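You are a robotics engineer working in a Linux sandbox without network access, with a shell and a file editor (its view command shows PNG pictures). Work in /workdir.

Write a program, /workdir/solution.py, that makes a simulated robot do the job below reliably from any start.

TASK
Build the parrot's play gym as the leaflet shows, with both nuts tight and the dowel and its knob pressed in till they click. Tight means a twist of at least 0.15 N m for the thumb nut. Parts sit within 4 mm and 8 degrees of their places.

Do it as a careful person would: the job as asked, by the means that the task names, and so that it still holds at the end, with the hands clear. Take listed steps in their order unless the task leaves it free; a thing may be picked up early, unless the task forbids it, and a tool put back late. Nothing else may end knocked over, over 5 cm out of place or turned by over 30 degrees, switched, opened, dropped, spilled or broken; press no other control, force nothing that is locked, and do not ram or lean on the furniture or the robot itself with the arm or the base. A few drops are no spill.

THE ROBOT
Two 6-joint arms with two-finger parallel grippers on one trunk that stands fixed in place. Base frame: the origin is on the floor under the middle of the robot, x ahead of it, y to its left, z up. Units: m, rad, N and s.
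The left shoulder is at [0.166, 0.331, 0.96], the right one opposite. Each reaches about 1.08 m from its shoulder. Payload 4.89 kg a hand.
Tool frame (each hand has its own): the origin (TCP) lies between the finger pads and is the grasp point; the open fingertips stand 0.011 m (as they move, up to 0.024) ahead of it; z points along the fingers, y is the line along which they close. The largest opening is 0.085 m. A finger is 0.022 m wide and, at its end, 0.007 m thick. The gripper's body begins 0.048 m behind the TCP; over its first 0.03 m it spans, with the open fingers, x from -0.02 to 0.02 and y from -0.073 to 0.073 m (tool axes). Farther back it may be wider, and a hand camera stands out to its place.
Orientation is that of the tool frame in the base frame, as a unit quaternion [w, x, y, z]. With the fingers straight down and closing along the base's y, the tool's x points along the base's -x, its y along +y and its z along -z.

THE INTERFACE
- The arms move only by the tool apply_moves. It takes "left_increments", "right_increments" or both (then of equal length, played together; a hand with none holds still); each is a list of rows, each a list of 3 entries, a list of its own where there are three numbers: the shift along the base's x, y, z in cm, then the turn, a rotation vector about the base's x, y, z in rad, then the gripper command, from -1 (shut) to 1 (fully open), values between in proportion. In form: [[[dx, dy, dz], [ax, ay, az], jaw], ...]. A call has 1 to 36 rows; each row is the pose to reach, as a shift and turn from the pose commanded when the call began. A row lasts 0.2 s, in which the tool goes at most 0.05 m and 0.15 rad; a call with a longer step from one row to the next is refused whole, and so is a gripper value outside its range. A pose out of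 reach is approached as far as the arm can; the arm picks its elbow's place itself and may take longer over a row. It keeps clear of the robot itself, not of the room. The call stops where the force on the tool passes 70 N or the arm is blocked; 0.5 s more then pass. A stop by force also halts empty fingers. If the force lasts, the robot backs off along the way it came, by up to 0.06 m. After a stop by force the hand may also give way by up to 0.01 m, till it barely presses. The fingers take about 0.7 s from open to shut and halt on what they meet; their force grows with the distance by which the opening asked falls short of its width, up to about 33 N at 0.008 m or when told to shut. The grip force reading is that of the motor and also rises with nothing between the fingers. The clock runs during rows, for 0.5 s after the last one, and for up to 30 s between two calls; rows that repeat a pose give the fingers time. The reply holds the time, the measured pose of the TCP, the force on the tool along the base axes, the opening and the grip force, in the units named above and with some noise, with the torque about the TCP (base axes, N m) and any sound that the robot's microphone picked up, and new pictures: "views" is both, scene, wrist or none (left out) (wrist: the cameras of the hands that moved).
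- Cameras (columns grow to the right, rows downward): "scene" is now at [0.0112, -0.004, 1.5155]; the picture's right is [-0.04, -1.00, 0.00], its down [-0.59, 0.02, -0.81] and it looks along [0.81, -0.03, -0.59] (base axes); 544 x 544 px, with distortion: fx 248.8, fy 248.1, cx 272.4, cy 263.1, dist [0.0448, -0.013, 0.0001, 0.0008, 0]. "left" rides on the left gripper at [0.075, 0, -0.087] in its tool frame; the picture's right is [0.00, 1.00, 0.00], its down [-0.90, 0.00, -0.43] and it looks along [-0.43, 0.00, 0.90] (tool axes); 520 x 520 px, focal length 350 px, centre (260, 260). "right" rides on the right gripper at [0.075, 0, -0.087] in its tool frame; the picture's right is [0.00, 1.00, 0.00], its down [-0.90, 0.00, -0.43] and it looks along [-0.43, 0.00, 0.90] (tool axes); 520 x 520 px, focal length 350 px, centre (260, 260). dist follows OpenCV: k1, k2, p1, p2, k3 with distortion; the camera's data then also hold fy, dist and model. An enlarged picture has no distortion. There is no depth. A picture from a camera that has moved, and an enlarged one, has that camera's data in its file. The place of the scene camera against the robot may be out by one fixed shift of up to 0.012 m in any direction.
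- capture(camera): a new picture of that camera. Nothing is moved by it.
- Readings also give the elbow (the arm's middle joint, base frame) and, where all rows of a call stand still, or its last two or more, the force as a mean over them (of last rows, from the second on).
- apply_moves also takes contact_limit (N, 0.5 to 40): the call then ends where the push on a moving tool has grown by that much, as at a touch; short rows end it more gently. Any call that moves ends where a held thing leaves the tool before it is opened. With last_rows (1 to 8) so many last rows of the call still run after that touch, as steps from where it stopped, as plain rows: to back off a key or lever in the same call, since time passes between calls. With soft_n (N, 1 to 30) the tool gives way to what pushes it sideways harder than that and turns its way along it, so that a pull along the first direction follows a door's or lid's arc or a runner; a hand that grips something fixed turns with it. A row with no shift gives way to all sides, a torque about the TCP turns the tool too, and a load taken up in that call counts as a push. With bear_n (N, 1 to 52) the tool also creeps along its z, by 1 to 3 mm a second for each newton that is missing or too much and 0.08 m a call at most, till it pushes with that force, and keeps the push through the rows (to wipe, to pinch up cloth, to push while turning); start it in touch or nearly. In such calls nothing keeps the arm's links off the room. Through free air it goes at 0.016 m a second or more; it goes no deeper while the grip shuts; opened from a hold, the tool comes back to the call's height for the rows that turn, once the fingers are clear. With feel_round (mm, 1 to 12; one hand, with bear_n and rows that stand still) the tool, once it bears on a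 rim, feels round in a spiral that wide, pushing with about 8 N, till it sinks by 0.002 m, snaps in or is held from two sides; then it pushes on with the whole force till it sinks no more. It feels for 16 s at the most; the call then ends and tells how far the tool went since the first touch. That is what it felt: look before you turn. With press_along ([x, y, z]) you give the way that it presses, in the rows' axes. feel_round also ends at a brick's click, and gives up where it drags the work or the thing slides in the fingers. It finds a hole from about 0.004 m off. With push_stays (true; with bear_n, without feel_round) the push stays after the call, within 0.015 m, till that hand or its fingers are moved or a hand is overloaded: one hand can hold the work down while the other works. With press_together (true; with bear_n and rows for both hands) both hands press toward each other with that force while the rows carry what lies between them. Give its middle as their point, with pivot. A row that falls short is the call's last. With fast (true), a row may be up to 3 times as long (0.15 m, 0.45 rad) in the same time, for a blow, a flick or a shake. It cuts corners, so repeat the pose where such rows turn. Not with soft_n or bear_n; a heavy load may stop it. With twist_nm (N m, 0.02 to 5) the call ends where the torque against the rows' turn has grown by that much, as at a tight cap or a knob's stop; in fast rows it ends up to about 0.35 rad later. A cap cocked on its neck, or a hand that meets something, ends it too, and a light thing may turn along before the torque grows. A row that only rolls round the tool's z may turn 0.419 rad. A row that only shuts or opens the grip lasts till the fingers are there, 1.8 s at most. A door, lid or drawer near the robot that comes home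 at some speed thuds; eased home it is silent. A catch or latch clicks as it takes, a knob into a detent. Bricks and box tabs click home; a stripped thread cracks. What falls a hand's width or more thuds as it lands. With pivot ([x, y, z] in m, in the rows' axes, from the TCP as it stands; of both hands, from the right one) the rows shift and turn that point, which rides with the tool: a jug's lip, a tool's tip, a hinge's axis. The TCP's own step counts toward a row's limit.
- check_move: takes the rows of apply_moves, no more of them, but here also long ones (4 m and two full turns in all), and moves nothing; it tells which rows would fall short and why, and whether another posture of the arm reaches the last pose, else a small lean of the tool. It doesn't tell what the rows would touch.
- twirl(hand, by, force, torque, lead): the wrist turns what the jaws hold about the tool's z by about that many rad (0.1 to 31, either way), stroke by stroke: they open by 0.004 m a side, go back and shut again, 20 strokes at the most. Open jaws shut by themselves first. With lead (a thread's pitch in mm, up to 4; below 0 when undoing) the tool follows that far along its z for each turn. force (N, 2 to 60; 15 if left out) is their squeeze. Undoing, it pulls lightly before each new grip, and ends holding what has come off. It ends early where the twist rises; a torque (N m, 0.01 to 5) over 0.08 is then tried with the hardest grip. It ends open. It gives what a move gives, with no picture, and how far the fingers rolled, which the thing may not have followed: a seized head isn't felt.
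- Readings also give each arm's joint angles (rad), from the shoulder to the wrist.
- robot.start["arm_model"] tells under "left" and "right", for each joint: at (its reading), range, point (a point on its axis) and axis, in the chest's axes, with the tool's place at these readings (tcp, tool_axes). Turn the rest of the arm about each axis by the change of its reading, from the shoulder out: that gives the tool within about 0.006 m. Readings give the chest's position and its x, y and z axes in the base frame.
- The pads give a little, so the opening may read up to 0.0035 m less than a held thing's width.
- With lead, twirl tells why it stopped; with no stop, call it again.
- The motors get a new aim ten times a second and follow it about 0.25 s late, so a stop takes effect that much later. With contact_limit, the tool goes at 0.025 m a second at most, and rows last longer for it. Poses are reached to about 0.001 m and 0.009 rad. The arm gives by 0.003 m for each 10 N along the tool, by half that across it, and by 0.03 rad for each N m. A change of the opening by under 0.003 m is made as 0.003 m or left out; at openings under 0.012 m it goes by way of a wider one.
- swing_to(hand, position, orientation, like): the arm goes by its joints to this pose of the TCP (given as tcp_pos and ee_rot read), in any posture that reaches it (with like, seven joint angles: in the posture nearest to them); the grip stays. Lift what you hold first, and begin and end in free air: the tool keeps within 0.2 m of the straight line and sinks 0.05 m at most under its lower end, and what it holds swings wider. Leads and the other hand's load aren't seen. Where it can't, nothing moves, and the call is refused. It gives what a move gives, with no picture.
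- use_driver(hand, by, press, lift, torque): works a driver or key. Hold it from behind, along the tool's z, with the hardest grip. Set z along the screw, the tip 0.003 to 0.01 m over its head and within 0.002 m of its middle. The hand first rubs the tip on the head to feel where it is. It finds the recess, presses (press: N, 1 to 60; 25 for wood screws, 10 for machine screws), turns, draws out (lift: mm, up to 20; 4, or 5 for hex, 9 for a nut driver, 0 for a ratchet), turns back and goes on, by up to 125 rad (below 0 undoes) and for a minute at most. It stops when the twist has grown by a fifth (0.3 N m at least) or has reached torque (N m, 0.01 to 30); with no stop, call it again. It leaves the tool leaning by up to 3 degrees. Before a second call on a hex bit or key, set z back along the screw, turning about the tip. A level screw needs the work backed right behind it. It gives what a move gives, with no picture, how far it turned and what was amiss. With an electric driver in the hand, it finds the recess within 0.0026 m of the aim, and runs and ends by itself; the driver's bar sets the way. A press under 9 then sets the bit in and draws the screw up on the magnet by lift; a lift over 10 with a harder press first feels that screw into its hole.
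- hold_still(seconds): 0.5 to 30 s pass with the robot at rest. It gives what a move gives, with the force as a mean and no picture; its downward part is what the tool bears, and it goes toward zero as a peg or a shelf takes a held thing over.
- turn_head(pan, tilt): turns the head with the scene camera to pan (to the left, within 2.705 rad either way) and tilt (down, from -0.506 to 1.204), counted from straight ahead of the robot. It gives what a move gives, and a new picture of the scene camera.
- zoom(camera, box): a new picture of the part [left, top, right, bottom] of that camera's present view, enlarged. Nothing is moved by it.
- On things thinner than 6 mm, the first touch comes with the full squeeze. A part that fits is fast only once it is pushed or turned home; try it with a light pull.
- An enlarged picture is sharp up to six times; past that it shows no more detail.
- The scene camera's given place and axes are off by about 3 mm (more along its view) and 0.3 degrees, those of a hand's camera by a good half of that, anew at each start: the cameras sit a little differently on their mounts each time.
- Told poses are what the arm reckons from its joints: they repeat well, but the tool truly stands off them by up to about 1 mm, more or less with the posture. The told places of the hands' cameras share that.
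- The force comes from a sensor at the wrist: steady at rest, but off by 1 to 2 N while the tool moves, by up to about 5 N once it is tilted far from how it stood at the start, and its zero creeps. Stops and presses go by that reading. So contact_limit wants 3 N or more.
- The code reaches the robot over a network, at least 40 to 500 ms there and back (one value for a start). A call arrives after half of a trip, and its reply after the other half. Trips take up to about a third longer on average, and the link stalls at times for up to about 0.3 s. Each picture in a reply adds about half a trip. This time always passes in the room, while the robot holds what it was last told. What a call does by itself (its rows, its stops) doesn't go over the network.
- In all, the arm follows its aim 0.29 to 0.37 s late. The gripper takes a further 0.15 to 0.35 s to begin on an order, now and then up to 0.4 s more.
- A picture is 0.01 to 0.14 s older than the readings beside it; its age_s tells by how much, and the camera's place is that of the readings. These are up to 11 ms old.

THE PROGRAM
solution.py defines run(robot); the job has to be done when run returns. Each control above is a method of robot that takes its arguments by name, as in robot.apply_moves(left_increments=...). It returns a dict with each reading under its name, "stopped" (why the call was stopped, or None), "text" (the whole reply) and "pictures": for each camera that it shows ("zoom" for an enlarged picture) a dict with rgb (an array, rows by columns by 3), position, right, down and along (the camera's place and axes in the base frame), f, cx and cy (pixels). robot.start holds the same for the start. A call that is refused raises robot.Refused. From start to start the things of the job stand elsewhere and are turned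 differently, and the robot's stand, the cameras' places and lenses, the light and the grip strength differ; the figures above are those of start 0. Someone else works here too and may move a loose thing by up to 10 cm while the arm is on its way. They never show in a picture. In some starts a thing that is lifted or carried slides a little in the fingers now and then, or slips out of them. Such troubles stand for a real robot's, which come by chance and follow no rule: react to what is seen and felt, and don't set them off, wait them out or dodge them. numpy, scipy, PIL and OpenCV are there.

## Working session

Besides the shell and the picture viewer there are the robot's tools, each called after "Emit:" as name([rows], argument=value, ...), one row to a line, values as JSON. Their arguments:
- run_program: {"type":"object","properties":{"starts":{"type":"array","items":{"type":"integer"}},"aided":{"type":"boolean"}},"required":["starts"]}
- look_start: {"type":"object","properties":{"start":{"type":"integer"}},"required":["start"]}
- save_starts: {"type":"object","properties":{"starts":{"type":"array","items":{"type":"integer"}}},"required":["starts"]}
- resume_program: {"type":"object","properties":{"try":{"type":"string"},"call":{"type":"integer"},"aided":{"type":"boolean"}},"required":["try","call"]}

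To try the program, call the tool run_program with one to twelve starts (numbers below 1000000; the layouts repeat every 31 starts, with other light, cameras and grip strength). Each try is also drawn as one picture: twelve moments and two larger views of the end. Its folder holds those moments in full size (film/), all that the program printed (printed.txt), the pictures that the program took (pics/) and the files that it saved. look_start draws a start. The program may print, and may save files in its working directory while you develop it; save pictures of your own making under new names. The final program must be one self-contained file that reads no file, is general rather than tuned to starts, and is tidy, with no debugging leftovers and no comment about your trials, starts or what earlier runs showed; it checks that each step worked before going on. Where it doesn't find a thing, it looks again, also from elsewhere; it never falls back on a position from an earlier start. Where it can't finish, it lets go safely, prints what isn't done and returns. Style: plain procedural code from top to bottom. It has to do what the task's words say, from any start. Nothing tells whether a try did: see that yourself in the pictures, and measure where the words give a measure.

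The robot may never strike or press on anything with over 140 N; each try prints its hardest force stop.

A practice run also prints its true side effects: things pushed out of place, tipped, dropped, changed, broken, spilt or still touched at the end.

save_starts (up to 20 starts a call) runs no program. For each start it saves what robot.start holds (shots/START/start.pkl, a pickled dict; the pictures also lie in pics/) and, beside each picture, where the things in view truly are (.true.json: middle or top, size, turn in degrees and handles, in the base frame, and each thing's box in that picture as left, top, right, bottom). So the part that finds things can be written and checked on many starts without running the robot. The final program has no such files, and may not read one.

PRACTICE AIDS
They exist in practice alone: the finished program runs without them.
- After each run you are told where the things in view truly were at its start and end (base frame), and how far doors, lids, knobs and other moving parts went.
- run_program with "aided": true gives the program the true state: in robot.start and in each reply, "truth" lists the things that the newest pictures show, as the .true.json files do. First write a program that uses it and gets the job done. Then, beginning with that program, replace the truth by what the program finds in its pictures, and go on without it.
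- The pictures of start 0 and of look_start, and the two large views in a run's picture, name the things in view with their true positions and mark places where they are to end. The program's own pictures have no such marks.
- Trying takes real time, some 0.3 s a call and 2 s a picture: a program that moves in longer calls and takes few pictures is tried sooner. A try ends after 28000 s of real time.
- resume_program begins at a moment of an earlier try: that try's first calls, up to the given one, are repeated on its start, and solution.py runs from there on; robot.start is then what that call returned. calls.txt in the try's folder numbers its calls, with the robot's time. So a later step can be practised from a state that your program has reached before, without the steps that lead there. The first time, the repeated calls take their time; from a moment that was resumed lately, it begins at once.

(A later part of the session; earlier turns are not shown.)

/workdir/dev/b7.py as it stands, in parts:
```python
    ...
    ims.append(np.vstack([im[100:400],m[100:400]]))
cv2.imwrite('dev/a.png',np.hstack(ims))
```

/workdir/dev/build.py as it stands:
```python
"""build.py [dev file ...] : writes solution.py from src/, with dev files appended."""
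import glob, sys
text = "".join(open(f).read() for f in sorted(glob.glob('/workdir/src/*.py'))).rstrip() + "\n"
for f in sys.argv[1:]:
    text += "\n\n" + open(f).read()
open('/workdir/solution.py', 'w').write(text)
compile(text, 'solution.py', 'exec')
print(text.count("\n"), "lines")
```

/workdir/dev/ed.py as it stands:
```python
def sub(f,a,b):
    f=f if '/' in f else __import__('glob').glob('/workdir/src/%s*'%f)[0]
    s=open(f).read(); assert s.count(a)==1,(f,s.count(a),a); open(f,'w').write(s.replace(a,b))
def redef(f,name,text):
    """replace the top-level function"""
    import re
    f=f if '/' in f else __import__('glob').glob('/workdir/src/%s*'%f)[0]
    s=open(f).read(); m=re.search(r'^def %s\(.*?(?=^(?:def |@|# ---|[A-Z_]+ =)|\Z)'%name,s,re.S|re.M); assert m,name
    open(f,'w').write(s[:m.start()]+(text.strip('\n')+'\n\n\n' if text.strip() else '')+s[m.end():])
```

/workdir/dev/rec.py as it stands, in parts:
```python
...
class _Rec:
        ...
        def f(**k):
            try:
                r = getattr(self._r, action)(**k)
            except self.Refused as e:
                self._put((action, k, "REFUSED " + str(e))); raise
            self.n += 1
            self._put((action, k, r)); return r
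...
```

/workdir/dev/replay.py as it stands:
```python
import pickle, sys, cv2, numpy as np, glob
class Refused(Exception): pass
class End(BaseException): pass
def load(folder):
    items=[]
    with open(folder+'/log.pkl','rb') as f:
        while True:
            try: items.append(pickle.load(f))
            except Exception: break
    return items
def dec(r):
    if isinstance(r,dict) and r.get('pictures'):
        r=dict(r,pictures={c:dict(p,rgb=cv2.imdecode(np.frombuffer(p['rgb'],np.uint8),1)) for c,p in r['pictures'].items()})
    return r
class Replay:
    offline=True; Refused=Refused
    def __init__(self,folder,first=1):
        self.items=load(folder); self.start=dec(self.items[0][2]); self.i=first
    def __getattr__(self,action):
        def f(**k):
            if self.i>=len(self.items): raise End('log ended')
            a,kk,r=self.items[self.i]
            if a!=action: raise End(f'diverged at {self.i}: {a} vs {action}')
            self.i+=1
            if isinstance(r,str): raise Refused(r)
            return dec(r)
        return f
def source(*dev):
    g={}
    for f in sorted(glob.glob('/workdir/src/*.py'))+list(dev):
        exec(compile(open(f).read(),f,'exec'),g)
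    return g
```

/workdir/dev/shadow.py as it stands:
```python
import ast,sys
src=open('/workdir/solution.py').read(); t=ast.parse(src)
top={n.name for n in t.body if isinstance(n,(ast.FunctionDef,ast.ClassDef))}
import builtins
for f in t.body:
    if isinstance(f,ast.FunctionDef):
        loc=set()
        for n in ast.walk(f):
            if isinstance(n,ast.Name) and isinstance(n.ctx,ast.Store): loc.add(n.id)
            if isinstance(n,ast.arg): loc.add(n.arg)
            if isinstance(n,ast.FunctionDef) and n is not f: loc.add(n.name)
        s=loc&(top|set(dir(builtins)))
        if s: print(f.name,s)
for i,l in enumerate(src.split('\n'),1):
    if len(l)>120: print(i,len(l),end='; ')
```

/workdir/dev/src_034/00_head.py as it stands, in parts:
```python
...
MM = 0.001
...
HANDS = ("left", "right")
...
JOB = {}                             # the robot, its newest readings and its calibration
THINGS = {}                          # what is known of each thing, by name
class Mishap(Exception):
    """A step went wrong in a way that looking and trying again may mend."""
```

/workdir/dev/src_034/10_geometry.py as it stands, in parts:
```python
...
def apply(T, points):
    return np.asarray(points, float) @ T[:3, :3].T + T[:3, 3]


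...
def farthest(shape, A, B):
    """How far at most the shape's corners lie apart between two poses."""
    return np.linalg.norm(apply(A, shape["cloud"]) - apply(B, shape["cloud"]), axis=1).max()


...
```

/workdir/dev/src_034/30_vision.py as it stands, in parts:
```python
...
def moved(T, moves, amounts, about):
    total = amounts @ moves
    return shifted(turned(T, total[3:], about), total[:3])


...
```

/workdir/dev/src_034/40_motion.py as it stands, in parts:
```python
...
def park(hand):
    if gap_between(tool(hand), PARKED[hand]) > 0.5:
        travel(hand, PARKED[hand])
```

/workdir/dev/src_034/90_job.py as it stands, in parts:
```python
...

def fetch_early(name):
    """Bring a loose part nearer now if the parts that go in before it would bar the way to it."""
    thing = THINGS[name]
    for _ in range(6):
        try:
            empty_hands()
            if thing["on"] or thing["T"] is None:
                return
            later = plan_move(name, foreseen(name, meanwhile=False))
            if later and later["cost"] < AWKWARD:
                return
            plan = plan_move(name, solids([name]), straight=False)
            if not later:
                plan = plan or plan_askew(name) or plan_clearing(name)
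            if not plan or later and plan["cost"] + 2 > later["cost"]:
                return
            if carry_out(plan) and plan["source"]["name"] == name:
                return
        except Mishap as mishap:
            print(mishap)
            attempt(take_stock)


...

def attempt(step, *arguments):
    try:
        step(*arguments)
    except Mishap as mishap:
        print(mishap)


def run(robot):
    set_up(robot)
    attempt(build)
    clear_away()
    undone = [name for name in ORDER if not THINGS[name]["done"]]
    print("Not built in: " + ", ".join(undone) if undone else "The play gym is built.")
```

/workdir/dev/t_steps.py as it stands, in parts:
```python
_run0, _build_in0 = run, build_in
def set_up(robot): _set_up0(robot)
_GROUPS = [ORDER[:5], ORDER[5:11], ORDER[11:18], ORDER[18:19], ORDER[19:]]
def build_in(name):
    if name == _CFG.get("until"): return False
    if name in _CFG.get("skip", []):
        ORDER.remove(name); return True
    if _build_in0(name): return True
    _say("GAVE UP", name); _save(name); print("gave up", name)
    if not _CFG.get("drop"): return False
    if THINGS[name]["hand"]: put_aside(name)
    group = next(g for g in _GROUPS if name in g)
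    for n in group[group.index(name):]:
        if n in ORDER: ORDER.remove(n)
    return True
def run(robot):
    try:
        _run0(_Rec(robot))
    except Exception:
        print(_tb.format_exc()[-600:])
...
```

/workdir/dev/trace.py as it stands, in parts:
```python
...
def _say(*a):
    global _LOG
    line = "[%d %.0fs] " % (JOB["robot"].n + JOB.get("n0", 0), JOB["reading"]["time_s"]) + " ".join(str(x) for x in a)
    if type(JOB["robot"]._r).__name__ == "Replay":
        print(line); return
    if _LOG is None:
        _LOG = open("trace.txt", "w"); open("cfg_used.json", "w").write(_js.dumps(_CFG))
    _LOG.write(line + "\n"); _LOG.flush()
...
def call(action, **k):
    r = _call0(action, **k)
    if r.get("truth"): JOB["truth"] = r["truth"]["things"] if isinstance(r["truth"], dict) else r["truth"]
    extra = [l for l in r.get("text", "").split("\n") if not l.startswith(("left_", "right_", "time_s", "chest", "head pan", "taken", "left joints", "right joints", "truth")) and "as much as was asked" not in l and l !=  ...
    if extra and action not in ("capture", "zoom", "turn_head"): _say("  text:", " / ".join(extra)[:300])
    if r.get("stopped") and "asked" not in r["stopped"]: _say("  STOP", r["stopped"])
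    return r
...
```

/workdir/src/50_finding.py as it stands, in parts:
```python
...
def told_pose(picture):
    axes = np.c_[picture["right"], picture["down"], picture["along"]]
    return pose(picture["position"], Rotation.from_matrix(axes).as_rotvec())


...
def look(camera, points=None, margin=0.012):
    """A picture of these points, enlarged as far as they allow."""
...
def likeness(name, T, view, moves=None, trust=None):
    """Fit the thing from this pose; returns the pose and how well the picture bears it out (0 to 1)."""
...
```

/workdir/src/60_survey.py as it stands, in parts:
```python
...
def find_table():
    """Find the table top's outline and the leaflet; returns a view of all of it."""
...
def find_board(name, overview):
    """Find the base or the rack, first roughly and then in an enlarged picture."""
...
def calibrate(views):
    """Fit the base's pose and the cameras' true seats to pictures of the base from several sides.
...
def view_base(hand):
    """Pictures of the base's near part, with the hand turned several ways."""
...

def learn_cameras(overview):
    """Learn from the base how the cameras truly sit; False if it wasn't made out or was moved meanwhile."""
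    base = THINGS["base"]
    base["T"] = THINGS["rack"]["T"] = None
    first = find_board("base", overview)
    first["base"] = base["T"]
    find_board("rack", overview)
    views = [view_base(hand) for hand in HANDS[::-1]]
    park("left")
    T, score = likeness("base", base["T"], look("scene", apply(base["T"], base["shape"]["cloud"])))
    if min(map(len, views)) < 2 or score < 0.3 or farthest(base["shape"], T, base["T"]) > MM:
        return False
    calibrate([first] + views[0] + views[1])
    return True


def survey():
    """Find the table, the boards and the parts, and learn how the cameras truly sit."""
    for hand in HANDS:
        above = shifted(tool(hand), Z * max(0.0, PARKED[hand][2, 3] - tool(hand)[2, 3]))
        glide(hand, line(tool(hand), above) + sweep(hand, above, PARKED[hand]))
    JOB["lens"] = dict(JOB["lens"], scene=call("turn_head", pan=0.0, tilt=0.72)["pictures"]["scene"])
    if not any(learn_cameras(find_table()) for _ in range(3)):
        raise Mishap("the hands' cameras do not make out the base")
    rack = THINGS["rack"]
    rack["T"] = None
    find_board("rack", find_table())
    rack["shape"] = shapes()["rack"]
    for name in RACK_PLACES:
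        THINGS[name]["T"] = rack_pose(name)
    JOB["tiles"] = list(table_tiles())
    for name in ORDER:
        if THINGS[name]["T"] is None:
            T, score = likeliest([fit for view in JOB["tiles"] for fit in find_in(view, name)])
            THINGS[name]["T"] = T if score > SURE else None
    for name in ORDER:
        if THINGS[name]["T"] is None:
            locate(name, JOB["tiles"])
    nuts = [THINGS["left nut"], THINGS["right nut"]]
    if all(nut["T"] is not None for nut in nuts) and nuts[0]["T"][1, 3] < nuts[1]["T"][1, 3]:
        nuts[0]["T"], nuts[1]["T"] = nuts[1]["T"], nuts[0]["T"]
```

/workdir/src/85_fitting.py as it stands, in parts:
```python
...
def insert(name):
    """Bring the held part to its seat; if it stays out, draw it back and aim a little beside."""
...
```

```bash
cd /workdir; python - <<'EOF'
import sys; sys.path.insert(0,'dev')
from ed import *
redef('90','attempt','''
def attempt(step, *arguments):
    """What the step returns; if it goes wrong in whatever way, that is told and None is returned."""
    try:
        return step(*arguments)
    except Exception as trouble:
        print(trouble)
        return None
''')
redef('90','build_in','''
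def build_in(name):
    """Keep at a part until it is built in; False if mishaps keep that from it."""
    thing, mishaps = THINGS[name], 0
    for _ in range(20):
        thing["done"] = attempt(advance, name, mishaps)
        if thing["done"]:
            return True
        if thing["done"] is None:
            mishaps += 3 if thing["sought"] else 1
            if mishaps > 7:
                break
            thing["sought"] = False
            attempt(take_stock)
    return False
''')
sub('90','''        fetch_early(name)
    for _''','''        attempt(fetch_early, name)
    for _''')
redef('60','learn_cameras','''
def learn_cameras(pan):
    """Turn the head, and learn from the base how the cameras truly sit; False if it wasn't made out or was moved."""
    for hand in HANDS:
        park(hand)
    JOB["lens"] = dict(JOB["lens"], scene=call("turn_head", pan=pan, tilt=0.72)["pictures"]["scene"])
    base, overview = THINGS["base"], find_table()
    base["T"] = THINGS["rack"]["T"] = None
    first = find_board("base", overview)
    first["base"] = base["T"]
    find_board("rack", overview)
    views = [view_base(hand) for hand in HANDS[::-1]]
    park("left")
    T, score = likeness("base", base["T"], look("scene", apply(base["T"], base["shape"]["cloud"])))
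    if min(map(len, views)) < 2 or score < 0.3 or farthest(base["shape"], T, base["T"]) > MM:
        return False
    calibrate([first] + views[0] + views[1])
    return True
''')
sub('60','''    JOB["lens"] = dict(JOB["lens"], scene=call("turn_head", pan=0.0, tilt=0.72)["pictures"]["scene"])
    if not any(learn_cameras(find_table()) for _ in range(3)):
        raise Mishap("the hands' cameras do not make out the base")''','''    if not any(attempt(learn_cameras, pan) for pan in (0.0, 0.08, -0.08, 0.0)):
        raise Mishap("the cameras do not make out the base and the rack")''')
EOF
grep -n "attempt(" src/*.py; cat dev/t_steps.py; cat dev/tr.sh; cat src/75_looking.py
```

```text
src/60_survey.py:186:    if not any(attempt(learn_cameras, pan) for pan in (0.0, 0.08, -0.08, 0.0)):
src/90_job.py:69:        attempt(true_up, name)
src/90_job.py:93:            attempt(take_stock)
src/90_job.py:100:        thing["done"] = attempt(advance, name, mishaps)
src/90_job.py:108:            attempt(take_stock)
src/90_job.py:119:    attempt(draw_base_near)
src/90_job.py:121:        attempt(fetch_early, name)
src/90_job.py:123:        attempt(take_stock, True)
src/90_job.py:124:        attempt(draw_base_near)
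src/90_job.py:135:                attempt(lay, held_by(hand))
src/90_job.py:136:        attempt(park, hand)
src/90_job.py:139:def attempt(step, *arguments):
src/90_job.py:150:    attempt(build)
_run0, _build_in0 = run, build_in
def set_up(robot): _set_up0(robot)
_GROUPS = [ORDER[:5], ORDER[5:11], ORDER[11:18], ORDER[18:19], ORDER[19:]]
def build_in(name):
    if name == _CFG.get("until"): return False
    if name in _CFG.get("skip", []):
        ORDER.remove(name); return True
    if _build_in0(name): return True
    _say("GAVE UP", name); _save(name); print("gave up", name)
    if not _CFG.get("drop"): return False
    if THINGS[name]["hand"]: put_aside(name)
    group = next(g for g in _GROUPS if name in g)
    for n in group[group.index(name):]:
        if n in ORDER: ORDER.remove(n)
    return True
def run(robot):
    try:
        _run0(_Rec(robot))
    except Exception:
        print(_tb.format_exc()[-600:])
globals().update(_CFG.get("set", {}))

_fetch0 = fetch
def fetch(name):
    th = THINGS[name]
    if _CFG.get("forcedrag") and th.get("dropped") and th["T"] is not None and not th["on"] and not th.get("dragged"):
        th["dragged"] = True
        JOB["anyway"] = True
        try: done = drag(name)
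        finally: JOB["anyway"] = False
        if done:
            take_stock(); return False
    return _fetch0(name)
_elbow0 = elbow_room
def elbow_room(points, others):
    if JOB.get("anyway") and not JOB.get("anyway2"):
        JOB["anyway2"] = True; return _elbow0(points, others) - 0.012
    return _elbow0(points, others)
_wrap("plan_drag", lambda *a: JOB.update(anyway2=False))
_wrap("play", lambda r, s, hand, poses, **k: k.get("bear_n") == 7 and _say(" dragged", _d(s, tool(hand)), _force(hand)), lambda hand, *a, **k: tool(hand))

_work_in0 = work_in
def work_in(hand, name, goal):
    th = THINGS[name]; off = _CFG.get("offset", {}).get(th["kind"])
    if off is None or th.get("set off"): return _work_in0(hand, name, goal)
    th["set off"] = True
    off = np.array(off) * MM * (-1 if "left" in name else 1)
    _say("OFFSET", name, off)
    return _work_in0(hand, name, lambda h: shifted(goal(h), off))
#!/bin/bash
# tr.sh run start [from-pattern] : trace in short
cut -c1-190 runs/$1_start$2/trace.txt | grep -v -e "take True" -e "== checkpoint" -e "sank and bears" | awk -v p="${3:-.}" '$0~p{f=1} f'
# ---------------------------------------------------------------- looking again

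def sight(view, name):
    """Measure a thing anew about where it is believed to stand; False if it isn't there."""
    thing = THINGS[name]
    T, score = fit_near(name, thing["T"], view)
    if score < FOUND or farthest(thing["shape"], T, thing["T"]) > 0.004 and score < SURE:
        return False
    if thing["on"] == "rack":
        settle("rack", shifted(THINGS["rack"]["T"], (T - thing["T"])[:3, 3]))
    thing["T"] = T
    return True


def vantage(hand, points, suits):
    """Tool poses from which the hand's camera has the points in sight, along a line that suits; best first."""
    others, found, target = solids(), [], (points.min(0) + points.max(0)) / 2
    distance = 0.2 + 0.7 * np.linalg.norm(points - target, axis=1).max()
    for yaw, pitch, farther in itertools.product(range(-180, 180, 30), (-45, -25, 0, 20, 45), (0, 0.1)):
        T = viewpoint(hand, target, distance + farther, yaw, pitch)
        view = lens(hand, T)
        cost = pose_costs(hand, T, 0.0) + abs(pitch + 25) / 25 + 10 * farther
        if cost < np.inf and suits(unit(target - view["T"][:3, 3])):
            found.append((cost + 12 * (1 - in_sight(view, points[::1 + len(points) // 40], others).mean()), T))
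    return (T for _, T in sorted(found, key=lambda pair: pair[0])
            if hand_room(hand, T, FULL_OPENING, others, 0.025) >= 0.025)


def look_at(points, suits=np.any):
    """A hand's picture of some points, or None if neither hand can get one."""
    for hand in sorted(HANDS, key=lambda hand: (hand == "left") != (points[:, 1].mean() > 0)):
        for T in itertools.islice(vantage(hand, points, suits), 3) if held_by(hand) is None else ():
            park(other(hand))
            if route(hand, T):
                travel(hand, T)
                return look(hand, points, 0.06)
    return None


def telling(name, T, ray):
    """Whether a look along the ray tells how the part is tipped: a flat one has to show its face."""
    return THINGS[name]["kind"] != "side" or abs(ray @ T[:3, 1]) > 0.45


def look_round():
    """The head's pictures of the table with both arms out of the way, marked where they differ from the kept ones."""
    for hand in HANDS:
        park(hand)
    tiles = list(table_tiles())
    for view, before in zip(tiles, JOB["tiles"]):
        change = np.log((blurred(view, 1)[0] + 6) / (blurred(before, 1)[0] + 6))
        changed = (np.abs(change - np.median(change, (0, 1))).max(2) > 0.09).astype(np.uint8)
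        changed = cv2.morphologyEx(changed, cv2.MORPH_OPEN, np.ones((2, 2)))
        view["changed"] = cv2.morphologyEx(changed, cv2.MORPH_CLOSE, np.ones((13, 13))) > 0
    return tiles


def hidden_places(name):
    """Places on the table to search from above: first the last known one, then what the head can't see."""
    low, high = JOB["table outline"].min(0) + 0.05, JOB["table outline"].max(0) - 0.05
    spots = box(np.arange(low[0], min(high[0], 1.16), 0.02), np.arange(low[1], high[1], 0.02), [0])
    spots[:, 2] = level_under(spots) + 0.012
    others = solids([name])
    spots = spots[[all(near_depth(shape, T, spot[None], MM) > 0 for shape, T, _ in others) for spot in spots]]
    worth = np.where(in_sight(lens("scene"), spots, others), 0.03, 1.0)
    if THINGS[name]["last"] is not None:
        worth *= 1 + 20 * np.exp(-np.linalg.norm(spots[:, :2] - THINGS[name]["last"][:2, 3], axis=1) / 0.08)
    near = np.linalg.norm(spots[:, None, :2] - spots[:, :2], axis=2) < 0.11
    for _ in range(14):
        best = (near @ worth).argmax()
        yield spots[near[best]]
        worth[near[best]] *= 0.01


def usual_places(name):
    """Where a lost part may be without lying loose: where it was, at its seat or in the rack."""
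    thing = THINGS[name]
    if thing["last"] is None:
        return []
    period = KINDS[thing["kind"]]["rests"][0][1] if "dowel" in thing["mates"] else 0
    return ([thing["last"]] + [seat_pose(name, thing["stop"]) @ spin(Z, yaw) for yaw in np.arange(0, period or 1, 15)]
            + ([rack_pose(name)] if name in RACK_PLACES else []))


def confirm(name, guesses, first):
    """Check poses found in one view against a second view; the two together tell how high and how tipped it lies."""
    shape, others = THINGS[name]["shape"], solids([name])
    middle = apply(guesses[0], shape["middle"])
    ray = unit(middle - first["T"][:3, 3])
    second = look_at(apply(guesses[0], shape["skin"]), lambda way: way @ ray < 0.85 and telling(name, guesses[0], way))
    if second is None:
        return None, 0.0

    def level_fit(guess):
        T, score = fit_near(name, guess, second)
        U, first_score = fit_near(name, T, first)
        allowed = 0.004 if first["camera"] == "scene" else 0.002
        return T, np.sqrt(score * first_score) + 0.07 - 40 * max(0.0, farthest(shape, T, U) - allowed)

    def free_fit(guess):
        T = refine(shape, guess, [first, second], MOVES, others, reaches=(5, 3, 2, 1.2, 0.7))[0]
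        scores = [likeness(name, T, view, MOVES, [0.3 * MM] * 3 + [0.002] * 3)[1] for view in (first, second)]
        return T, np.sqrt(np.prod(scores)) * (apply(T, shape["cloud"])[:, 2].min() > JOB["table"] - 0.003)

    def free_fits(T, found_in, view):
        about, length = apply(T, shape["middle"]), T[:3, (shape["high"] - shape["low"]).argmax()]
        deeper = unit(about - found_in["T"][:3, 3])
        across = unit(np.cross(deeper, length))
        tipped = [turned(turned(T, length * roll, about), across * tip, about)
                  for tip in np.arange(-0.7, 0.7, 0.005 / shape["size"]) for roll in (0, -0.35, 0.35)]
        shifts, spans = np.c_[[deeper, length, across], np.zeros((3, 3))], (0.06, 0.2 * shape["size"], 0.003)
        return [free_fit(U) for U in search(shape, tipped, view, shifts, spans, 2 * MM, others, 4) + [T]]

    def borne_out(fits):
        return [(T, score) for T, score in fits if score > FOUND and own_outline(name, T, second) > 0]

    if shape["size"] < 0.02:                         # which way round a small part lies is hard to tell from afar
        guesses = guesses + [turned(T, np.pi * Z, apply(T, shape["middle"])) for T in guesses if 45 < lean(T) < 135]
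    fits = borne_out([level_fit(T) for T in guesses] + [fit for T in guesses for fit in free_fits(T, first, second)])
    if shape["size"] > SMALL and likeliest(fits)[1] < SURE + 0.1:
        fits += borne_out(free_fits(fit_leaning(second, name, middle)[0], second, first))
    return likeliest(fits)


def candidates(name, tiles):
    """Lists of (pose, likeness, view) for a part: from the head's pictures, then from above with the hands' cameras."""
    def lying(view):
        return [(*fit, view) for fit in find_in(view, name) + [likeness(name, T, view) for T in usual_places(name)]]

    yield [find for view in tiles for find in lying(view)]
    if THINGS[name]["shape"]["size"] > SMALL:
        yield [(*fit, view) for view in tiles for fit in find_leaning(view, name)]
    yield from map(lying, filter(None, map(look_at, hidden_places(name))))


def locate(name, tiles):
    """Search for a part until two views agree on its pose; False if it isn't found."""
    thing = THINGS[name]
    thing.update(last=thing["last"] if thing["T"] is None else thing["T"], T=None, on=None, done=False, doubt=False,
                 sought=True)
    middle = thing["shape"]["middle"]
    for finds in candidates(name, tiles):
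        finds = [find for find in finds if find[1] > 0.5 * FOUND and from_shoulders(apply(find[0], middle)) < 1.1]
        finds.sort(key=lambda find: -find[1] - 2 * own_outline(name, find[0], find[2]))
        fits = []
        while finds and len(fits) < 3 and likeliest(fits)[1] < SURE:
            best, _, view = finds[0]
            close = [np.linalg.norm(apply(T, middle) - apply(best, middle)) < 0.04 for T, _, _ in finds]
            guesses = [T for (T, _, found_in), near in zip(finds, close) if near and found_in is view]
            fits.append(confirm(name, guesses[:3], view))
            finds = [find for find, near in zip(finds, close) if not near]
        T, score = likeliest(fits)
        if score > (SURE if thing["shape"]["size"] > SMALL else FOUND + 0.1):
            racked = name in RACK_PLACES and lean(T) < 15 and np.linalg.norm((T - rack_pose(name))[:3, 3]) < 0.012
            thing.update(T=T, sought=False, on="rack" if racked else "base" if over_seat(name, T) else None)
            return True
    return False


def locate_board(name):
    """Find the base or the rack again, with all that stands on it, within a shove of where it was."""
    board = THINGS[name]
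    riders = [part for part in ORDER if THINGS[part]["on"] == name and not THINGS[part]["hand"]]
    shape = loaded(name, {part: inverse(board["T"]) @ THINGS[part]["T"] for part in riders})
    view, others = look("scene", apply(board["T"], shape["cloud"]), 0.12), solids([name, *riders])
    shoves = box(np.arange(-0.1, 0.11, 0.05), np.arange(-0.1, 0.11, 0.05), [0])
    guesses = [shifted(board["T"] @ spin(Z, yaw), shove) for yaw in range(-35, 36, 7) for shove in shoves]
    starts = search(shape, guesses, view, FLAT_MOVES, (0.026, 0.026, shape["size"] / 16), 3 * MM, others, 8)
    T, share = likeliest([refine(shape, start, [view], FLAT_MOVES, others, reaches=(5, 3, 2, 1.2, 0.7))[:2]
                          for start in starts])
    if share < 0.5 and (riders or name == "base"):
        raise Mishap(f"the {name} is not to be seen")
    if share >= 0.5 and farthest(shape, T, board["T"]) > 0.005:
        settle(name, T)
    board["doubt"] = False


def has_moved(name, tiles):
    """Whether the head's pictures have changed where the thing stood, and no longer show it there."""
    thing = THINGS[name]
    view, pixels = max(((view, outline(thing["shape"], thing["T"], view, solids([name]))["pixels"]) for view in tiles),
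                       key=lambda pair: len(pair[1]))
    if len(pixels) < 15 or view["changed"][tuple(pixels.astype(int).T[::-1])].mean() < 0.3:
        return False
    T, score = fit_near(name, thing["T"], view)
    return score < (SURE if name in BOARDS else FOUND) or farthest(thing["shape"], T, thing["T"]) > 0.008


def knocked_out(name, tiles):
    """Whether a part that was built in is plainly seen lying elsewhere."""
    if THINGS[name]["kind"] not in ("rung", "cup") or not has_moved(name, tiles):
        return False
    T, score = likeliest([fit for view in tiles for fit in find_in(view, name)])
    return score > SURE and np.linalg.norm((T - THINGS[name]["T"])[:2, 3]) > 0.04


def take_stock(keep=False):
    """Look round, and find anew whatever is missing, in doubt or no longer where it was; may keep the pictures."""
    tiles = look_round()
    for name in BOARDS:
        if THINGS[name]["doubt"] or has_moved(name, tiles):
            locate_board(name)
    for name in ORDER:
        thing = THINGS[name]
        if thing["done"]:
            thing["doubt"] = knocked_out(name, tiles)
        elif thing["T"] is not None and not (thing["hand"] or thing["on"] or thing["doubt"]):
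            thing["doubt"] = has_moved(name, tiles)
    for name in ORDER:
        if THINGS[name]["doubt"] or THINGS[name]["T"] is None and not THINGS[name]["sought"]:
            locate(name, tiles)
    if keep:
        JOB["tiles"] = tiles


# ---------------------------------------------------------------- measuring at the seat

def fit_in_hand(view, name):
    """See how the part sits between the pads: as it was taken, slid, swung round as well, or the other way up."""
    thing, others = THINGS[name], solids()
    shape, start = thing["shape"], view["tool"] @ thing["in_hand"]
    closing, tcp = view["tool"][:3, 1], view["tool"][:3, 3]
    up = unit(Z - closing * closing[2])
    moves = np.kron(np.eye(2), [np.cross(closing, up), up, closing])[[0, 1, 5, 2, 3, 4]]

    def best_fit(guesses, trust, doubt, expected=start):
        fits = [(start, 0.0)]
        for T, share, count in (refine(shape, guess, [view], moves, others, trust) for guess in guesses):
            shift = apply(T @ inverse(expected), tcp) - tcp
            aside, rise = np.linalg.norm(shift - up * (shift @ up)), max(0.0, shift @ up)
            fits.append((T, share * count / (count + 5) - doubt - 20 * aside - 30 * rise))
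        return likeliest(fits)

    near = [start] + search(shape, [start], view, moves[[0, 3]], (0.003, 0.0015), 0.5 * MM, others)
    slid = [shifted(start, -up * drop) for drop in (-0.004, -0.002, *np.arange(0.002, 0.032, 0.0025))]
    fits = [best_fit(near, (1.2 * MM, 0.2 * MM, 0.003, 0.7 * MM, 0.003, 0.003), 0.0),
            best_fit(slid, (0.7 * MM, 2 * MM, 0.002, 0.7 * MM, 0.003, 0.003), 0.06)]
    for expected, doubt in ((start, 0.15), (turned(start, np.pi * closing, apply(start, shape["middle"])), 0.2)):
        if likeliest(fits)[1] < SURE:
            swung = [turned(shifted(expected, -up * drop), closing * angle, tcp)
                     for drop in np.arange(0, 0.03, 0.007) for angle in np.radians(np.arange(-45, 46, 3))]
            fits.append(best_fit(search(shape, swung, view, moves[:2], (0.006, 0.004), MM, others, 8),
                                 (4 * MM, 4 * MM, 0.05, 0.7 * MM, 0.02, 0.02), doubt, expected))
    T = likeliest(fits)[0]
    thing.update(T=T, in_hand=inverse(view["tool"]) @ T)


def follow(shape, start, guesses, view, moves, others, trusts, reaches, price):
    """The best fit from any of the guesses: with the start well trusted, or less so if that fits much better."""
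    fits = [(refine(shape, start, [view], moves, others, trust, reaches, guess), doubt)
            for guess in [start] + guesses for trust, doubt in zip(trusts, (0.0, 0.1))]
    return max(fits, key=lambda pair: pair[0][1] - pair[1] - price * farthest(shape, pair[0][0], start))[0]


def fit_base(view, held=()):
    """Measure the base anew, as far as the view shows enough of it; False if it isn't where it was."""
    base, others = THINGS["base"], solids(["base"]) + list(held)
    shape, start, trust = base["shape"], base["T"], np.array([0.4 * MM, 0.4 * MM, 0.002])
    guesses = search(shape, [start], view, FLAT_MOVES, (0.009, 0.009, 0.004), 1.5 * MM, others)
    trusts, reaches = (trust, 6 * trust), (4, 2.5, 1.5, 0.8, 0.5)
    T, share, count = follow(shape, start, guesses, view, FLAT_MOVES, others, trusts, reaches, 10)
    base["doubt"] = count >= 60 and share <= 0.5 and refine(shape, T, [view], FLAT_MOVES, others, trust, [4])[1] < 0.75
    if count >= 60 and share > 0.5:
        settle("base", T)
    return not base["doubt"]


def fit_mate(view, name, held=()):
    """Measure how a built-in part stands and leans; the view's own error in height is fitted along and left out."""
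    thing, others = THINGS[name], solids([name]) + list(held)
    shape, start = thing["shape"], thing["T"]
    lever = start[:3, 3] - apply(start, shape["middle"])
    moves = np.r_[[np.r_[np.cross(lever, axis), axis] / np.linalg.norm(lever) for axis in (X, Y)], MOVES[:3]]
    guesses = search(shape, [start], view, moves[:2], (0.004, 0.004), 0.5 * MM, others)
    trusts = np.array([(0.5, 0.5, 0.5, 0.5, 0.3), (1.5, 1.5, 0.5, 0.5, 0.3)]) * MM
    T, share, count = follow(shape, start, guesses, view, moves, others, trusts, (2, 1.5, 1, 0.7, 0.5), 20)
    if count >= 20 and share > 0.4:
        thing["T"] = shifted(T, Z * (start - T)[2, 3])


def see_top(name):
    """Measure the dowel from two sides, or its knob from above; returns how far the top stands off its place."""
    thing = THINGS[name]
    points, top = apply(thing["T"], thing["shape"]["skin"]), thing["shape"]["high"] * Z
    if name == "dowel":
        views = [look_at(points, lambda ray: abs(ray @ way) < 0.3 and ray[2] > -0.8) for way in (Y, X)]
        for view in filter(None, views * 2):
            fit_base(view)
            fit_mate(view, name)
    else:
        view = look_at(points, lambda ray: ray[2] < -0.9)
        if view and fit_base(view):
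            sight(view, name)
    return (apply(thing["T"], top) - apply(THINGS["base"]["T"] @ thing["seat"], top)) * [1, 1, 0]


def over_seat(name, T):
    """Whether the part, at this pose, is at its seat or on the way into it."""
    offset = (T - seat_pose(name))[:3, 3]
    return lean(T) < 10 and np.linalg.norm(offset[:2]) < 0.012 and offset[2] < THINGS[name]["entry"] + 0.004


def inspect(view, name):
    """Measure how a part sits at its seat; True if it is home, False if it is askew or isn't there."""
    thing = THINGS[name]
    fit_base(view)
    for mate in thing["mates"]:
        fit_mate(view, mate)
    seat, trust = seat_pose(name), (0.7 * MM, 0.7 * MM, 2 * MM, 0.02, 0.02, 0.03)
    guesses = [shifted(seat, Z * height) for height in np.arange(0, thing["entry"] + 0.006, 0.003)]
    if thing["kind"] == "side":                      # it can jam with one end of its tab on the slot's rim
        guesses += [turned(seat, angle * seat[:3, 1], apply(seat, 0.04 * np.sign(angle) * X))
                    for angle in (-0.15, -0.1, -0.05, 0.05, 0.1, 0.15)]
    fits = [likeness(name, T, view, MOVES, trust) for T in guesses + [T for T in [thing["T"]] if T is not None]]
    T, score = max(fits, key=lambda fit: fit[1] + 0.05 * (fit is fits[0]))
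    if score < FOUND:
        thing.update(last=seat, T=None, on=None)
        return False
    home = abs(T[2, 3] - seat[2, 3]) < 2.8 * MM and np.linalg.norm(turn_between(T, seat)) < np.radians(6)
    thing.update(T=seat if home else T, on="base")
    return home
```

```bash
cd /workdir; cat >> dev/trace.py <<'EOF'

def attempt(step, *a):
    try:
        return step(*a)
    except Mishap as e:
        print(e)
    except Exception:
        if type(JOB["robot"]._r).__name__ == "Replay": raise
        print("CRASH", _tb.format_exc()[-700:]); _say("CRASH", _tb.format_exc()[-1500:])
EOF
grep -n "_tb" dev/rec.py | head -2; python dev/build.py; python dev/shadow.py; python dev/unused.py; python -m pyflakes solution.py 2>&1 | head; wc solution.py; cp -r src dev/src_036; df -h . | tail -1
```

```text
1:import pickle as _pk, time as _tm, traceback as _tb, os as _os
2612 lines
unused {'run'}
long lines []
python3.13: No module named pyflakes
  2612  16552 128382 solution.py
/dev/vda        252G   23G   59G  28% /
```

Emit:
run_program(starts=[100,101,107,108])

```text
start 100: the program ran to its end; ended at 1673 s after 646 calls; force stops 0; side effects: none; picture: runs/038_start100/film.png
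truly, at the start (base frame, m): play gym base middle [0.883, 0.07, 0.752], turned -93.0 degrees; perch post middle [0.864, 0.478, 0.841], turned -99.0 degrees; perch post middle [0.938, 0.466, 0.841], turned -99.0 degrees; long perch middle [0.73, 0.061, 0.749], turned -90.0 degrees; ladder side middle [0.89, 0.417, 0.814], turned -99.0 degrees; ladder side middle [0.882, 0.364, 0.814], turned -99.0 degrees; red rung middle [0.643, 0.224, 0.749], turned 115.0 degrees; yellow rung middle [0.724, 0.302, 0.749], turned -91.0 degrees; green rung middle [0.768, 0.358, 0.749], turned -91.0 degrees; blue rung middle [0.705, 0.503, 0.749], turned 35.0 degrees; blue chew block middle [0.759, -0.365, 0.749], turned -10.0 degrees; orange chew wheel middle [0.78, -0.163, 0.748], turned -129.0 degrees; purple chew block middle [0.9, -0.167, 0.749], turned -141.0 degrees; yellow chew wheel middle [1.029, -0.312, 0.748], turned 146.0 degrees; red chew block middle [0.878, -0.322, 0.749], turned -80.0 degrees; feed cup middle [0.917, -0.258, 0.758], turned 89.0 degrees
truly, at the end (base frame, m): play gym base middle [0.883, 0.07, 0.752], turned -93.0 degrees; perch post middle [0.944, -0.068, 0.844], turned -94.0 degrees; perch post middle [0.957, 0.201, 0.844], turned -94.0 degrees; long perch middle [0.951, 0.067, 0.924], turned -93.0 degrees; ladder side middle [0.858, 0.113, 0.817], turned -93.0 degrees; ladder side middle [0.861, 0.179, 0.817], turned -93.0 degrees; red rung middle [0.811, 0.149, 0.798], turned 88.0 degrees; yellow rung middle [0.843, 0.147, 0.824], turned 88.0 degrees; green rung middle [0.876, 0.146, 0.85], turned 88.0 degrees; blue rung middle [0.907, 0.144, 0.876], turned -92.0 degrees; blue chew block middle [0.841, 0.033, 0.78], turned 87.0 degrees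; orange chew wheel middle [0.84, 0.033, 0.797], turned -103.0 degrees; purple chew block middle [0.84, 0.033, 0.814], turned -93.0 degrees; yellow chew wheel middle [0.841, 0.033, 0.831], turned -175.0 degrees; red chew block middle [0.84, 0.033, 0.848], turned -93.0 degrees; feed cup middle [0.816, -0.045, 0.774], turned 115.0 degrees
the perch is not where it was
The play gym is built.

start 101: the program ran to its end; ended at 1750 s after 622 calls; force stops 0; side effects: none; picture: runs/038_start101/film.png
truly, at the start (base frame, m): play gym base middle [0.874, 0.046, 0.752], turned -88.0 degrees; perch post middle [0.88, 0.448, 0.841], turned -91.0 degrees; perch post middle [0.955, 0.446, 0.841], turned -91.0 degrees; long perch middle [0.717, 0.121, 0.749], turned -89.0 degrees; ladder side middle [0.914, 0.391, 0.814], turned -91.0 degrees; ladder side middle [0.912, 0.337, 0.814], turned -91.0 degrees; red rung middle [0.755, 0.524, 0.749], turned 50.0 degrees; yellow rung middle [0.773, 0.368, 0.749], turned 128.0 degrees; green rung middle [1.041, 0.324, 0.749], turned -64.0 degrees; blue rung middle [0.673, 0.433, 0.749], turned 96.0 degrees; blue chew block middle [1.035, -0.13, 0.749], turned 123.0 degrees; orange chew wheel middle [0.666, -0.217, 0.748], turned -18.0 degrees; purple chew block middle [0.656, -0.145, 0.749], turned -73.0 degrees; yellow chew wheel middle [0.745, -0.232, 0.748], turned 66.0 degrees; red chew block middle [1.029, -0.196, 0.749], turned 137.0 degrees; feed cup middle [0.852, -0.211, 0.758], turned 106.0 degrees
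truly, at the end (base frame, m): play gym base middle [0.874, 0.046, 0.752], turned -88.0 degrees; perch post middle [0.946, -0.086, 0.845], turned -89.0 degrees; perch post middle [0.937, 0.183, 0.844], turned -89.0 degrees; long perch middle [0.942, 0.049, 0.924], turned -88.0 degrees; ladder side middle [0.845, 0.088, 0.817], turned -88.0 degrees; ladder side middle [0.843, 0.153, 0.817], turned -88.0 degrees; red rung middle [0.797, 0.12, 0.798], turned -88.0 degrees; yellow rung middle [0.829, 0.12, 0.824], turned 92.0 degrees; green rung middle [0.86, 0.121, 0.85], turned -88.0 degrees; blue rung middle [0.892, 0.123, 0.876], turned -88.0 degrees; blue chew block middle [0.835, 0.007, 0.78], turned -179.0 degrees; orange chew wheel middle [0.835, 0.008, 0.797], turned -22.0 degrees; purple chew block middle [0.835, 0.008, 0.814], turned -149.0 degrees; yellow chew wheel middle [0.835, 0.008, 0.831], turned 83.0 degrees; red chew block middle [0.835, 0.008, 0.848], turned 92.0 degrees; feed cup middle [0.884, -0.071, 0.774], turned 92.0 degrees
The play gym is built.

start 107: the program ran to its end; ended at 1608 s after 645 calls; force stops 0; side effects: none; picture: runs/038_start107/film.png
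truly, at the start (base frame, m): play gym base middle [0.885, 0.067, 0.752], turned -89.0 degrees; perch post middle [0.851, 0.44, 0.841], turned -87.0 degrees; perch post middle [0.926, 0.443, 0.841], turned -87.0 degrees; long perch middle [0.744, 0.095, 0.749], turned -87.0 degrees; ladder side middle [0.889, 0.385, 0.814], turned -87.0 degrees; ladder side middle [0.891, 0.331, 0.814], turned -87.0 degrees; red rung middle [0.661, 0.249, 0.749], turned 83.0 degrees; yellow rung middle [0.67, 0.456, 0.749], turned 111.0 degrees; green rung middle [1.026, 0.405, 0.749], turned 75.0 degrees; blue rung middle [0.78, 0.401, 0.749], turned -92.0 degrees; blue chew block middle [0.783, -0.319, 0.749], turned -56.0 degrees; orange chew wheel middle [0.864, -0.26, 0.748], turned 162.0 degrees; purple chew block middle [0.805, -0.186, 0.749], turned 104.0 degrees; yellow chew wheel middle [0.93, -0.143, 0.748], turned 69.0 degrees; red chew block middle [0.945, -0.249, 0.749], turned 38.0 degrees; feed cup middle [1.029, -0.21, 0.758], turned 26.0 degrees
truly, at the end (base frame, m): play gym base middle [0.884, 0.067, 0.752], turned -90.0 degrees; perch post middle [0.952, -0.067, 0.844], turned -91.0 degrees; perch post middle [0.952, 0.202, 0.845], turned -91.0 degrees; long perch middle [0.952, 0.068, 0.924], turned -90.0 degrees; ladder side middle [0.857, 0.109, 0.817], turned -90.0 degrees; ladder side middle [0.857, 0.176, 0.817], turned -90.0 degrees; red rung middle [0.809, 0.144, 0.798], turned -90.0 degrees; yellow rung middle [0.841, 0.143, 0.824], turned 90.0 degrees; green rung middle [0.873, 0.143, 0.85], turned 90.0 degrees; blue rung middle [0.905, 0.141, 0.876], turned -90.0 degrees; blue chew block middle [0.844, 0.029, 0.78], turned 0.0 degrees;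 orange chew wheel middle [0.844, 0.029, 0.797], turned 173.0 degrees; purple chew block middle [0.843, 0.03, 0.814], turned 90.0 degrees; yellow chew wheel middle [0.844, 0.03, 0.831], turned 50.0 degrees; red chew block middle [0.843, 0.031, 0.848], turned 0.0 degrees; feed cup middle [0.821, -0.05, 0.774], turned 30.0 degrees
the right nut has slipped out of the fingers
The play gym is built.

start 108: the program ran to its end; ended at 1795 s after 625 calls; force stops 0; side effects: none; picture: runs/038_start108/film.png
truly, at the start (base frame, m): play gym base middle [0.855, 0.05, 0.752], turned -90.0 degrees; perch post middle [0.845, 0.428, 0.841], turned -97.0 degrees; perch post middle [0.919, 0.419, 0.841], turned -97.0 degrees; long perch middle [0.71, -0.008, 0.749], turned -91.0 degrees; ladder side middle [0.872, 0.368, 0.814], turned -97.0 degrees; ladder side middle [0.866, 0.315, 0.814], turned -97.0 degrees; red rung middle [0.658, 0.042, 0.749], turned -76.0 degrees; yellow rung middle [0.722, 0.276, 0.749], turned -55.0 degrees; green rung middle [1.013, 0.112, 0.749], turned 89.0 degrees; blue rung middle [0.893, 0.522, 0.749], turned -20.0 degrees; blue chew block middle [0.74, -0.354, 0.749], turned 172.0 degrees; orange chew wheel middle [0.654, -0.353, 0.748], turned -102.0 degrees; purple chew block middle [0.895, -0.313, 0.749], turned 87.0 degrees; yellow chew wheel middle [0.698, -0.214, 0.748], turned 8.0 degrees; red chew block middle [0.717, -0.422, 0.749], turned 141.0 degrees; feed cup middle [1.035, -0.274, 0.758], turned -37.0 degrees
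truly, at the end (base frame, m): play gym base middle [0.855, 0.05, 0.752], turned -90.0 degrees; perch post middle [0.923, -0.085, 0.845], turned -91.0 degrees; perch post middle [0.923, 0.184, 0.845], turned -90.0 degrees; long perch middle [0.923, 0.049, 0.924], turned -90.0 degrees; ladder side middle [0.828, 0.092, 0.817], turned -90.0 degrees; ladder side middle [0.828, 0.158, 0.817], turned -90.0 degrees; red rung middle [0.781, 0.125, 0.798], turned -90.0 degrees; yellow rung middle [0.813, 0.125, 0.824], turned -90.0 degrees; green rung middle [0.844, 0.125, 0.85], turned 90.0 degrees; blue rung middle [0.876, 0.126, 0.876], turned -90.0 degrees; blue chew block middle [0.815, 0.011, 0.78], turned -91.0 degrees; orange chew wheel middle [0.815, 0.012, 0.797], turned -71.0 degrees; purple chew block middle [0.815, 0.011, 0.814], turned 90.0 degrees; yellow chew wheel middle [0.814, 0.011, 0.831], turned 20.0 degrees; red chew block middle [0.815, 0.011, 0.848], turned -180.0 degrees; feed cup middle [0.793, -0.068, 0.774], turned -23.0 degrees
The play gym is built.
```

```bash
cd /workdir; ls runs | tail -12; ls runs/038_start100 | head; cat dev/endcheck.py; grep -c . runs/038_start100/calls.txt; grep -n -i -E "click|twist|crack|thud" runs/038_start100/calls.txt | cut -c1-220 | head -30
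```

```text
035_start100
035_start101
035_start102
035_start103
035_start104
035_start105
035_start106
035_start99
038_start100
038_start101
038_start107
038_start108
calls.txt
film
film.png
pics
printed.txt
solution.py
"""endcheck.py run... : where the parts truly end, against their seats on the true base (aided runs)"""
import sys; sys.path.insert(0,'dev')
from replay import *
g=source(); globals().update(g)
NM={'post':'perch post','perch':'long perch','side':'ladder side','cup':'feed cup'}
for run in sys.argv[1:]:
    last={}
    it=load(run)
    tr=[r['truth'] for a,k,r in it if isinstance(r,dict) and r.get('truth')][-3:]
    del it
    things=[u for t in tr[::-1] for u in (t['things'] if isinstance(t,dict) else t)]
    b=next(u for u in things if 'base' in u['name']); 
    posts=[u for u in things if u['name']=='perch post']; sides=[u for u in things if u['name']=='ladder side']
    B=pose([*b['centre'][:2],0.74])@spin(Z,b['yaw']+90); out=[]
    for name,kind_name,colour,seat,mates,entry in leaflet_steps():
        m=apply(B@pose((seat+BASE_TOP*Z)*MM),shapes()[kind_name]['middle'])
        c=[u for u in things if u['name']==NM.get(kind_name) or kind_name in('rung','block','wheel','hexagon') and colour in u['name'] and ('rung' in u['name'])==(kind_name=='rung')]
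        if not c: continue
        u=min(c,key=lambda u:np.linalg.norm(m-u['centre'])); d=(np.array(u['centre'])-m)*1000
        if np.linalg.norm(d)<30: out.append((np.linalg.norm(d),name,d.round(1),u['tilt']))
    print(run[5:],len(out),*['%s %.1f %s t%d;'%(n,e,d,t) for e,n,d,t in sorted(out,key=lambda o:-o[0])[:3]])
646
```

View /workdir/runs/038_start107/film.png

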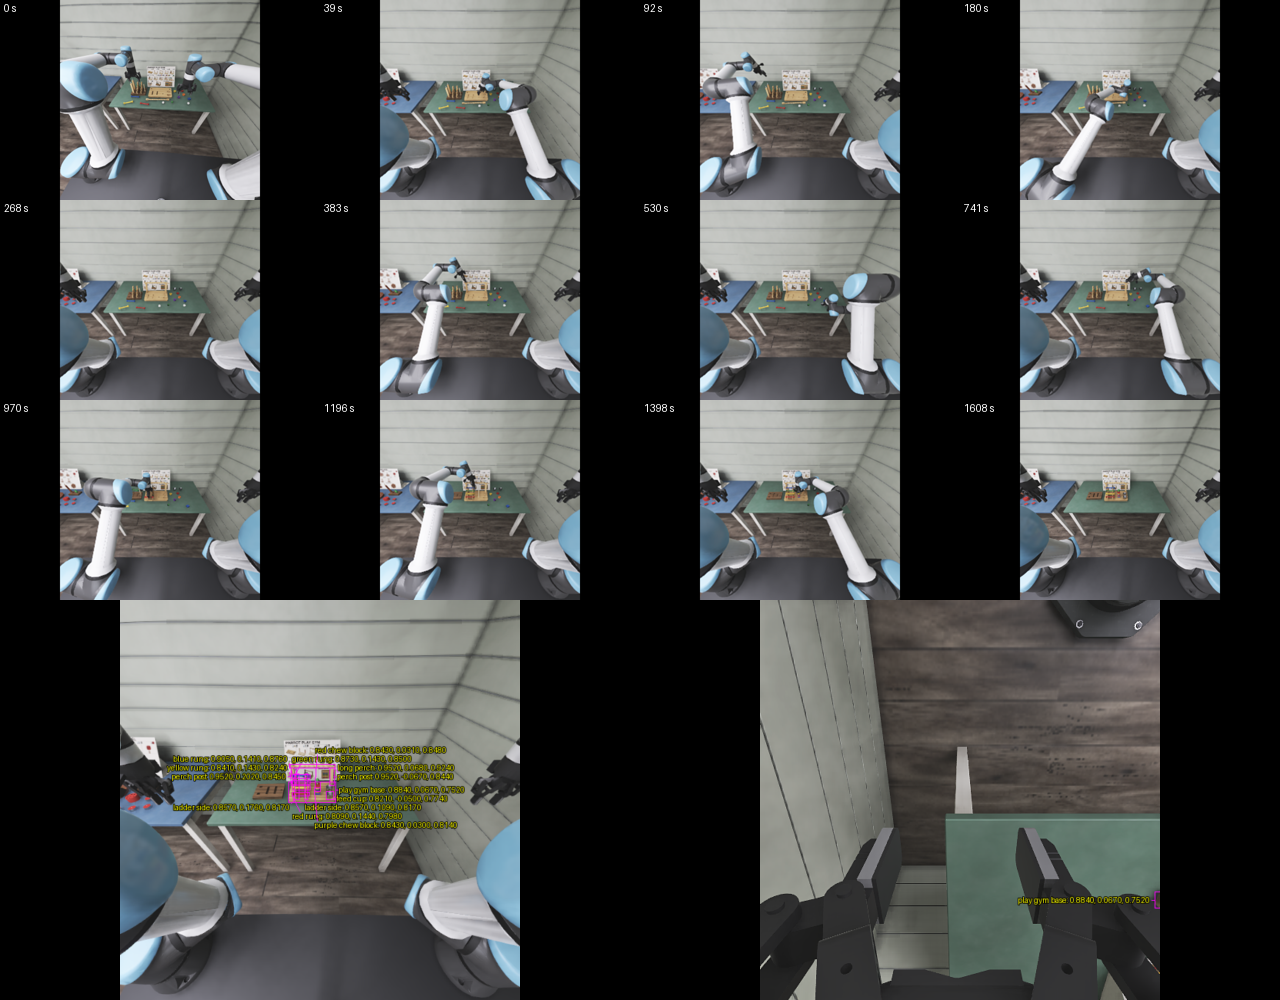

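```bash
cd /workdir; ls runs/038_start107/pics | tail -12; tail -8 runs/038_start107/calls.txt | cut -c1-200; cat > dev/endpic.py <<'EOF'
"""endpic.py run... : the gym in each run's last enlarged scene picture, and the last hand pictures"""
import sys,glob,json,cv2,numpy as np
rows=[]
for d in sys.argv[1:]:
    z=sorted(glob.glob(d+'/pics/*_zoom.png'),key=lambda f:int(f.split('/')[-1].split('_')[0]))
    im=cv2.imread(z[-2]); j=json.load(open(z[-2][:-4]+'.json'))
    R=np.array([j['right'],j['down'],j['along']]); p=R@(np.array([0.88,0.05,0.84])-j['position'])
    u,v=int(j['cx']+j['f']*p[0]/p[2]),int(j['cy']+j['f']*p[1]/p[2])
    c=cv2.getRectSubPix(im,(400,330),(u,v))
    hand=cv2.imread(z[-4])
    t=np.hstack([cv2.resize(c,(485,400),interpolation=cv2.INTER_CUBIC),cv2.resize(hand[::-1,::-1],(400,400))])
    cv2.putText(t,d.split('/')[-1],(5,20),0,0.6,(0,0,255),2); rows.append(t)
if len(rows)%2: rows.append(0*rows[0])
cv2.imwrite('dev/a.png',np.vstack([np.hstack(rows[i:i+2]) for i in range(0,len(rows),2)]))
EOF
python dev/endpic.py runs/038_start*
```

```text
692_right.json
692_right.png
694_right.json
694_right.png
698_right.json
698_right.png
700_zoom.json
700_zoom.png
701_zoom.json
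701_zoom.png
702_zoom.json
702_zoom.png
638 1599.2 s apply_moves
639 1600.6 s apply_moves
640 1602.2 s apply_moves
641 1602.3 s capture
642 1607.4 s apply_moves
643 1607.5 s zoom
644 1607.6 s zoom
645 1607.7 s zoom
```

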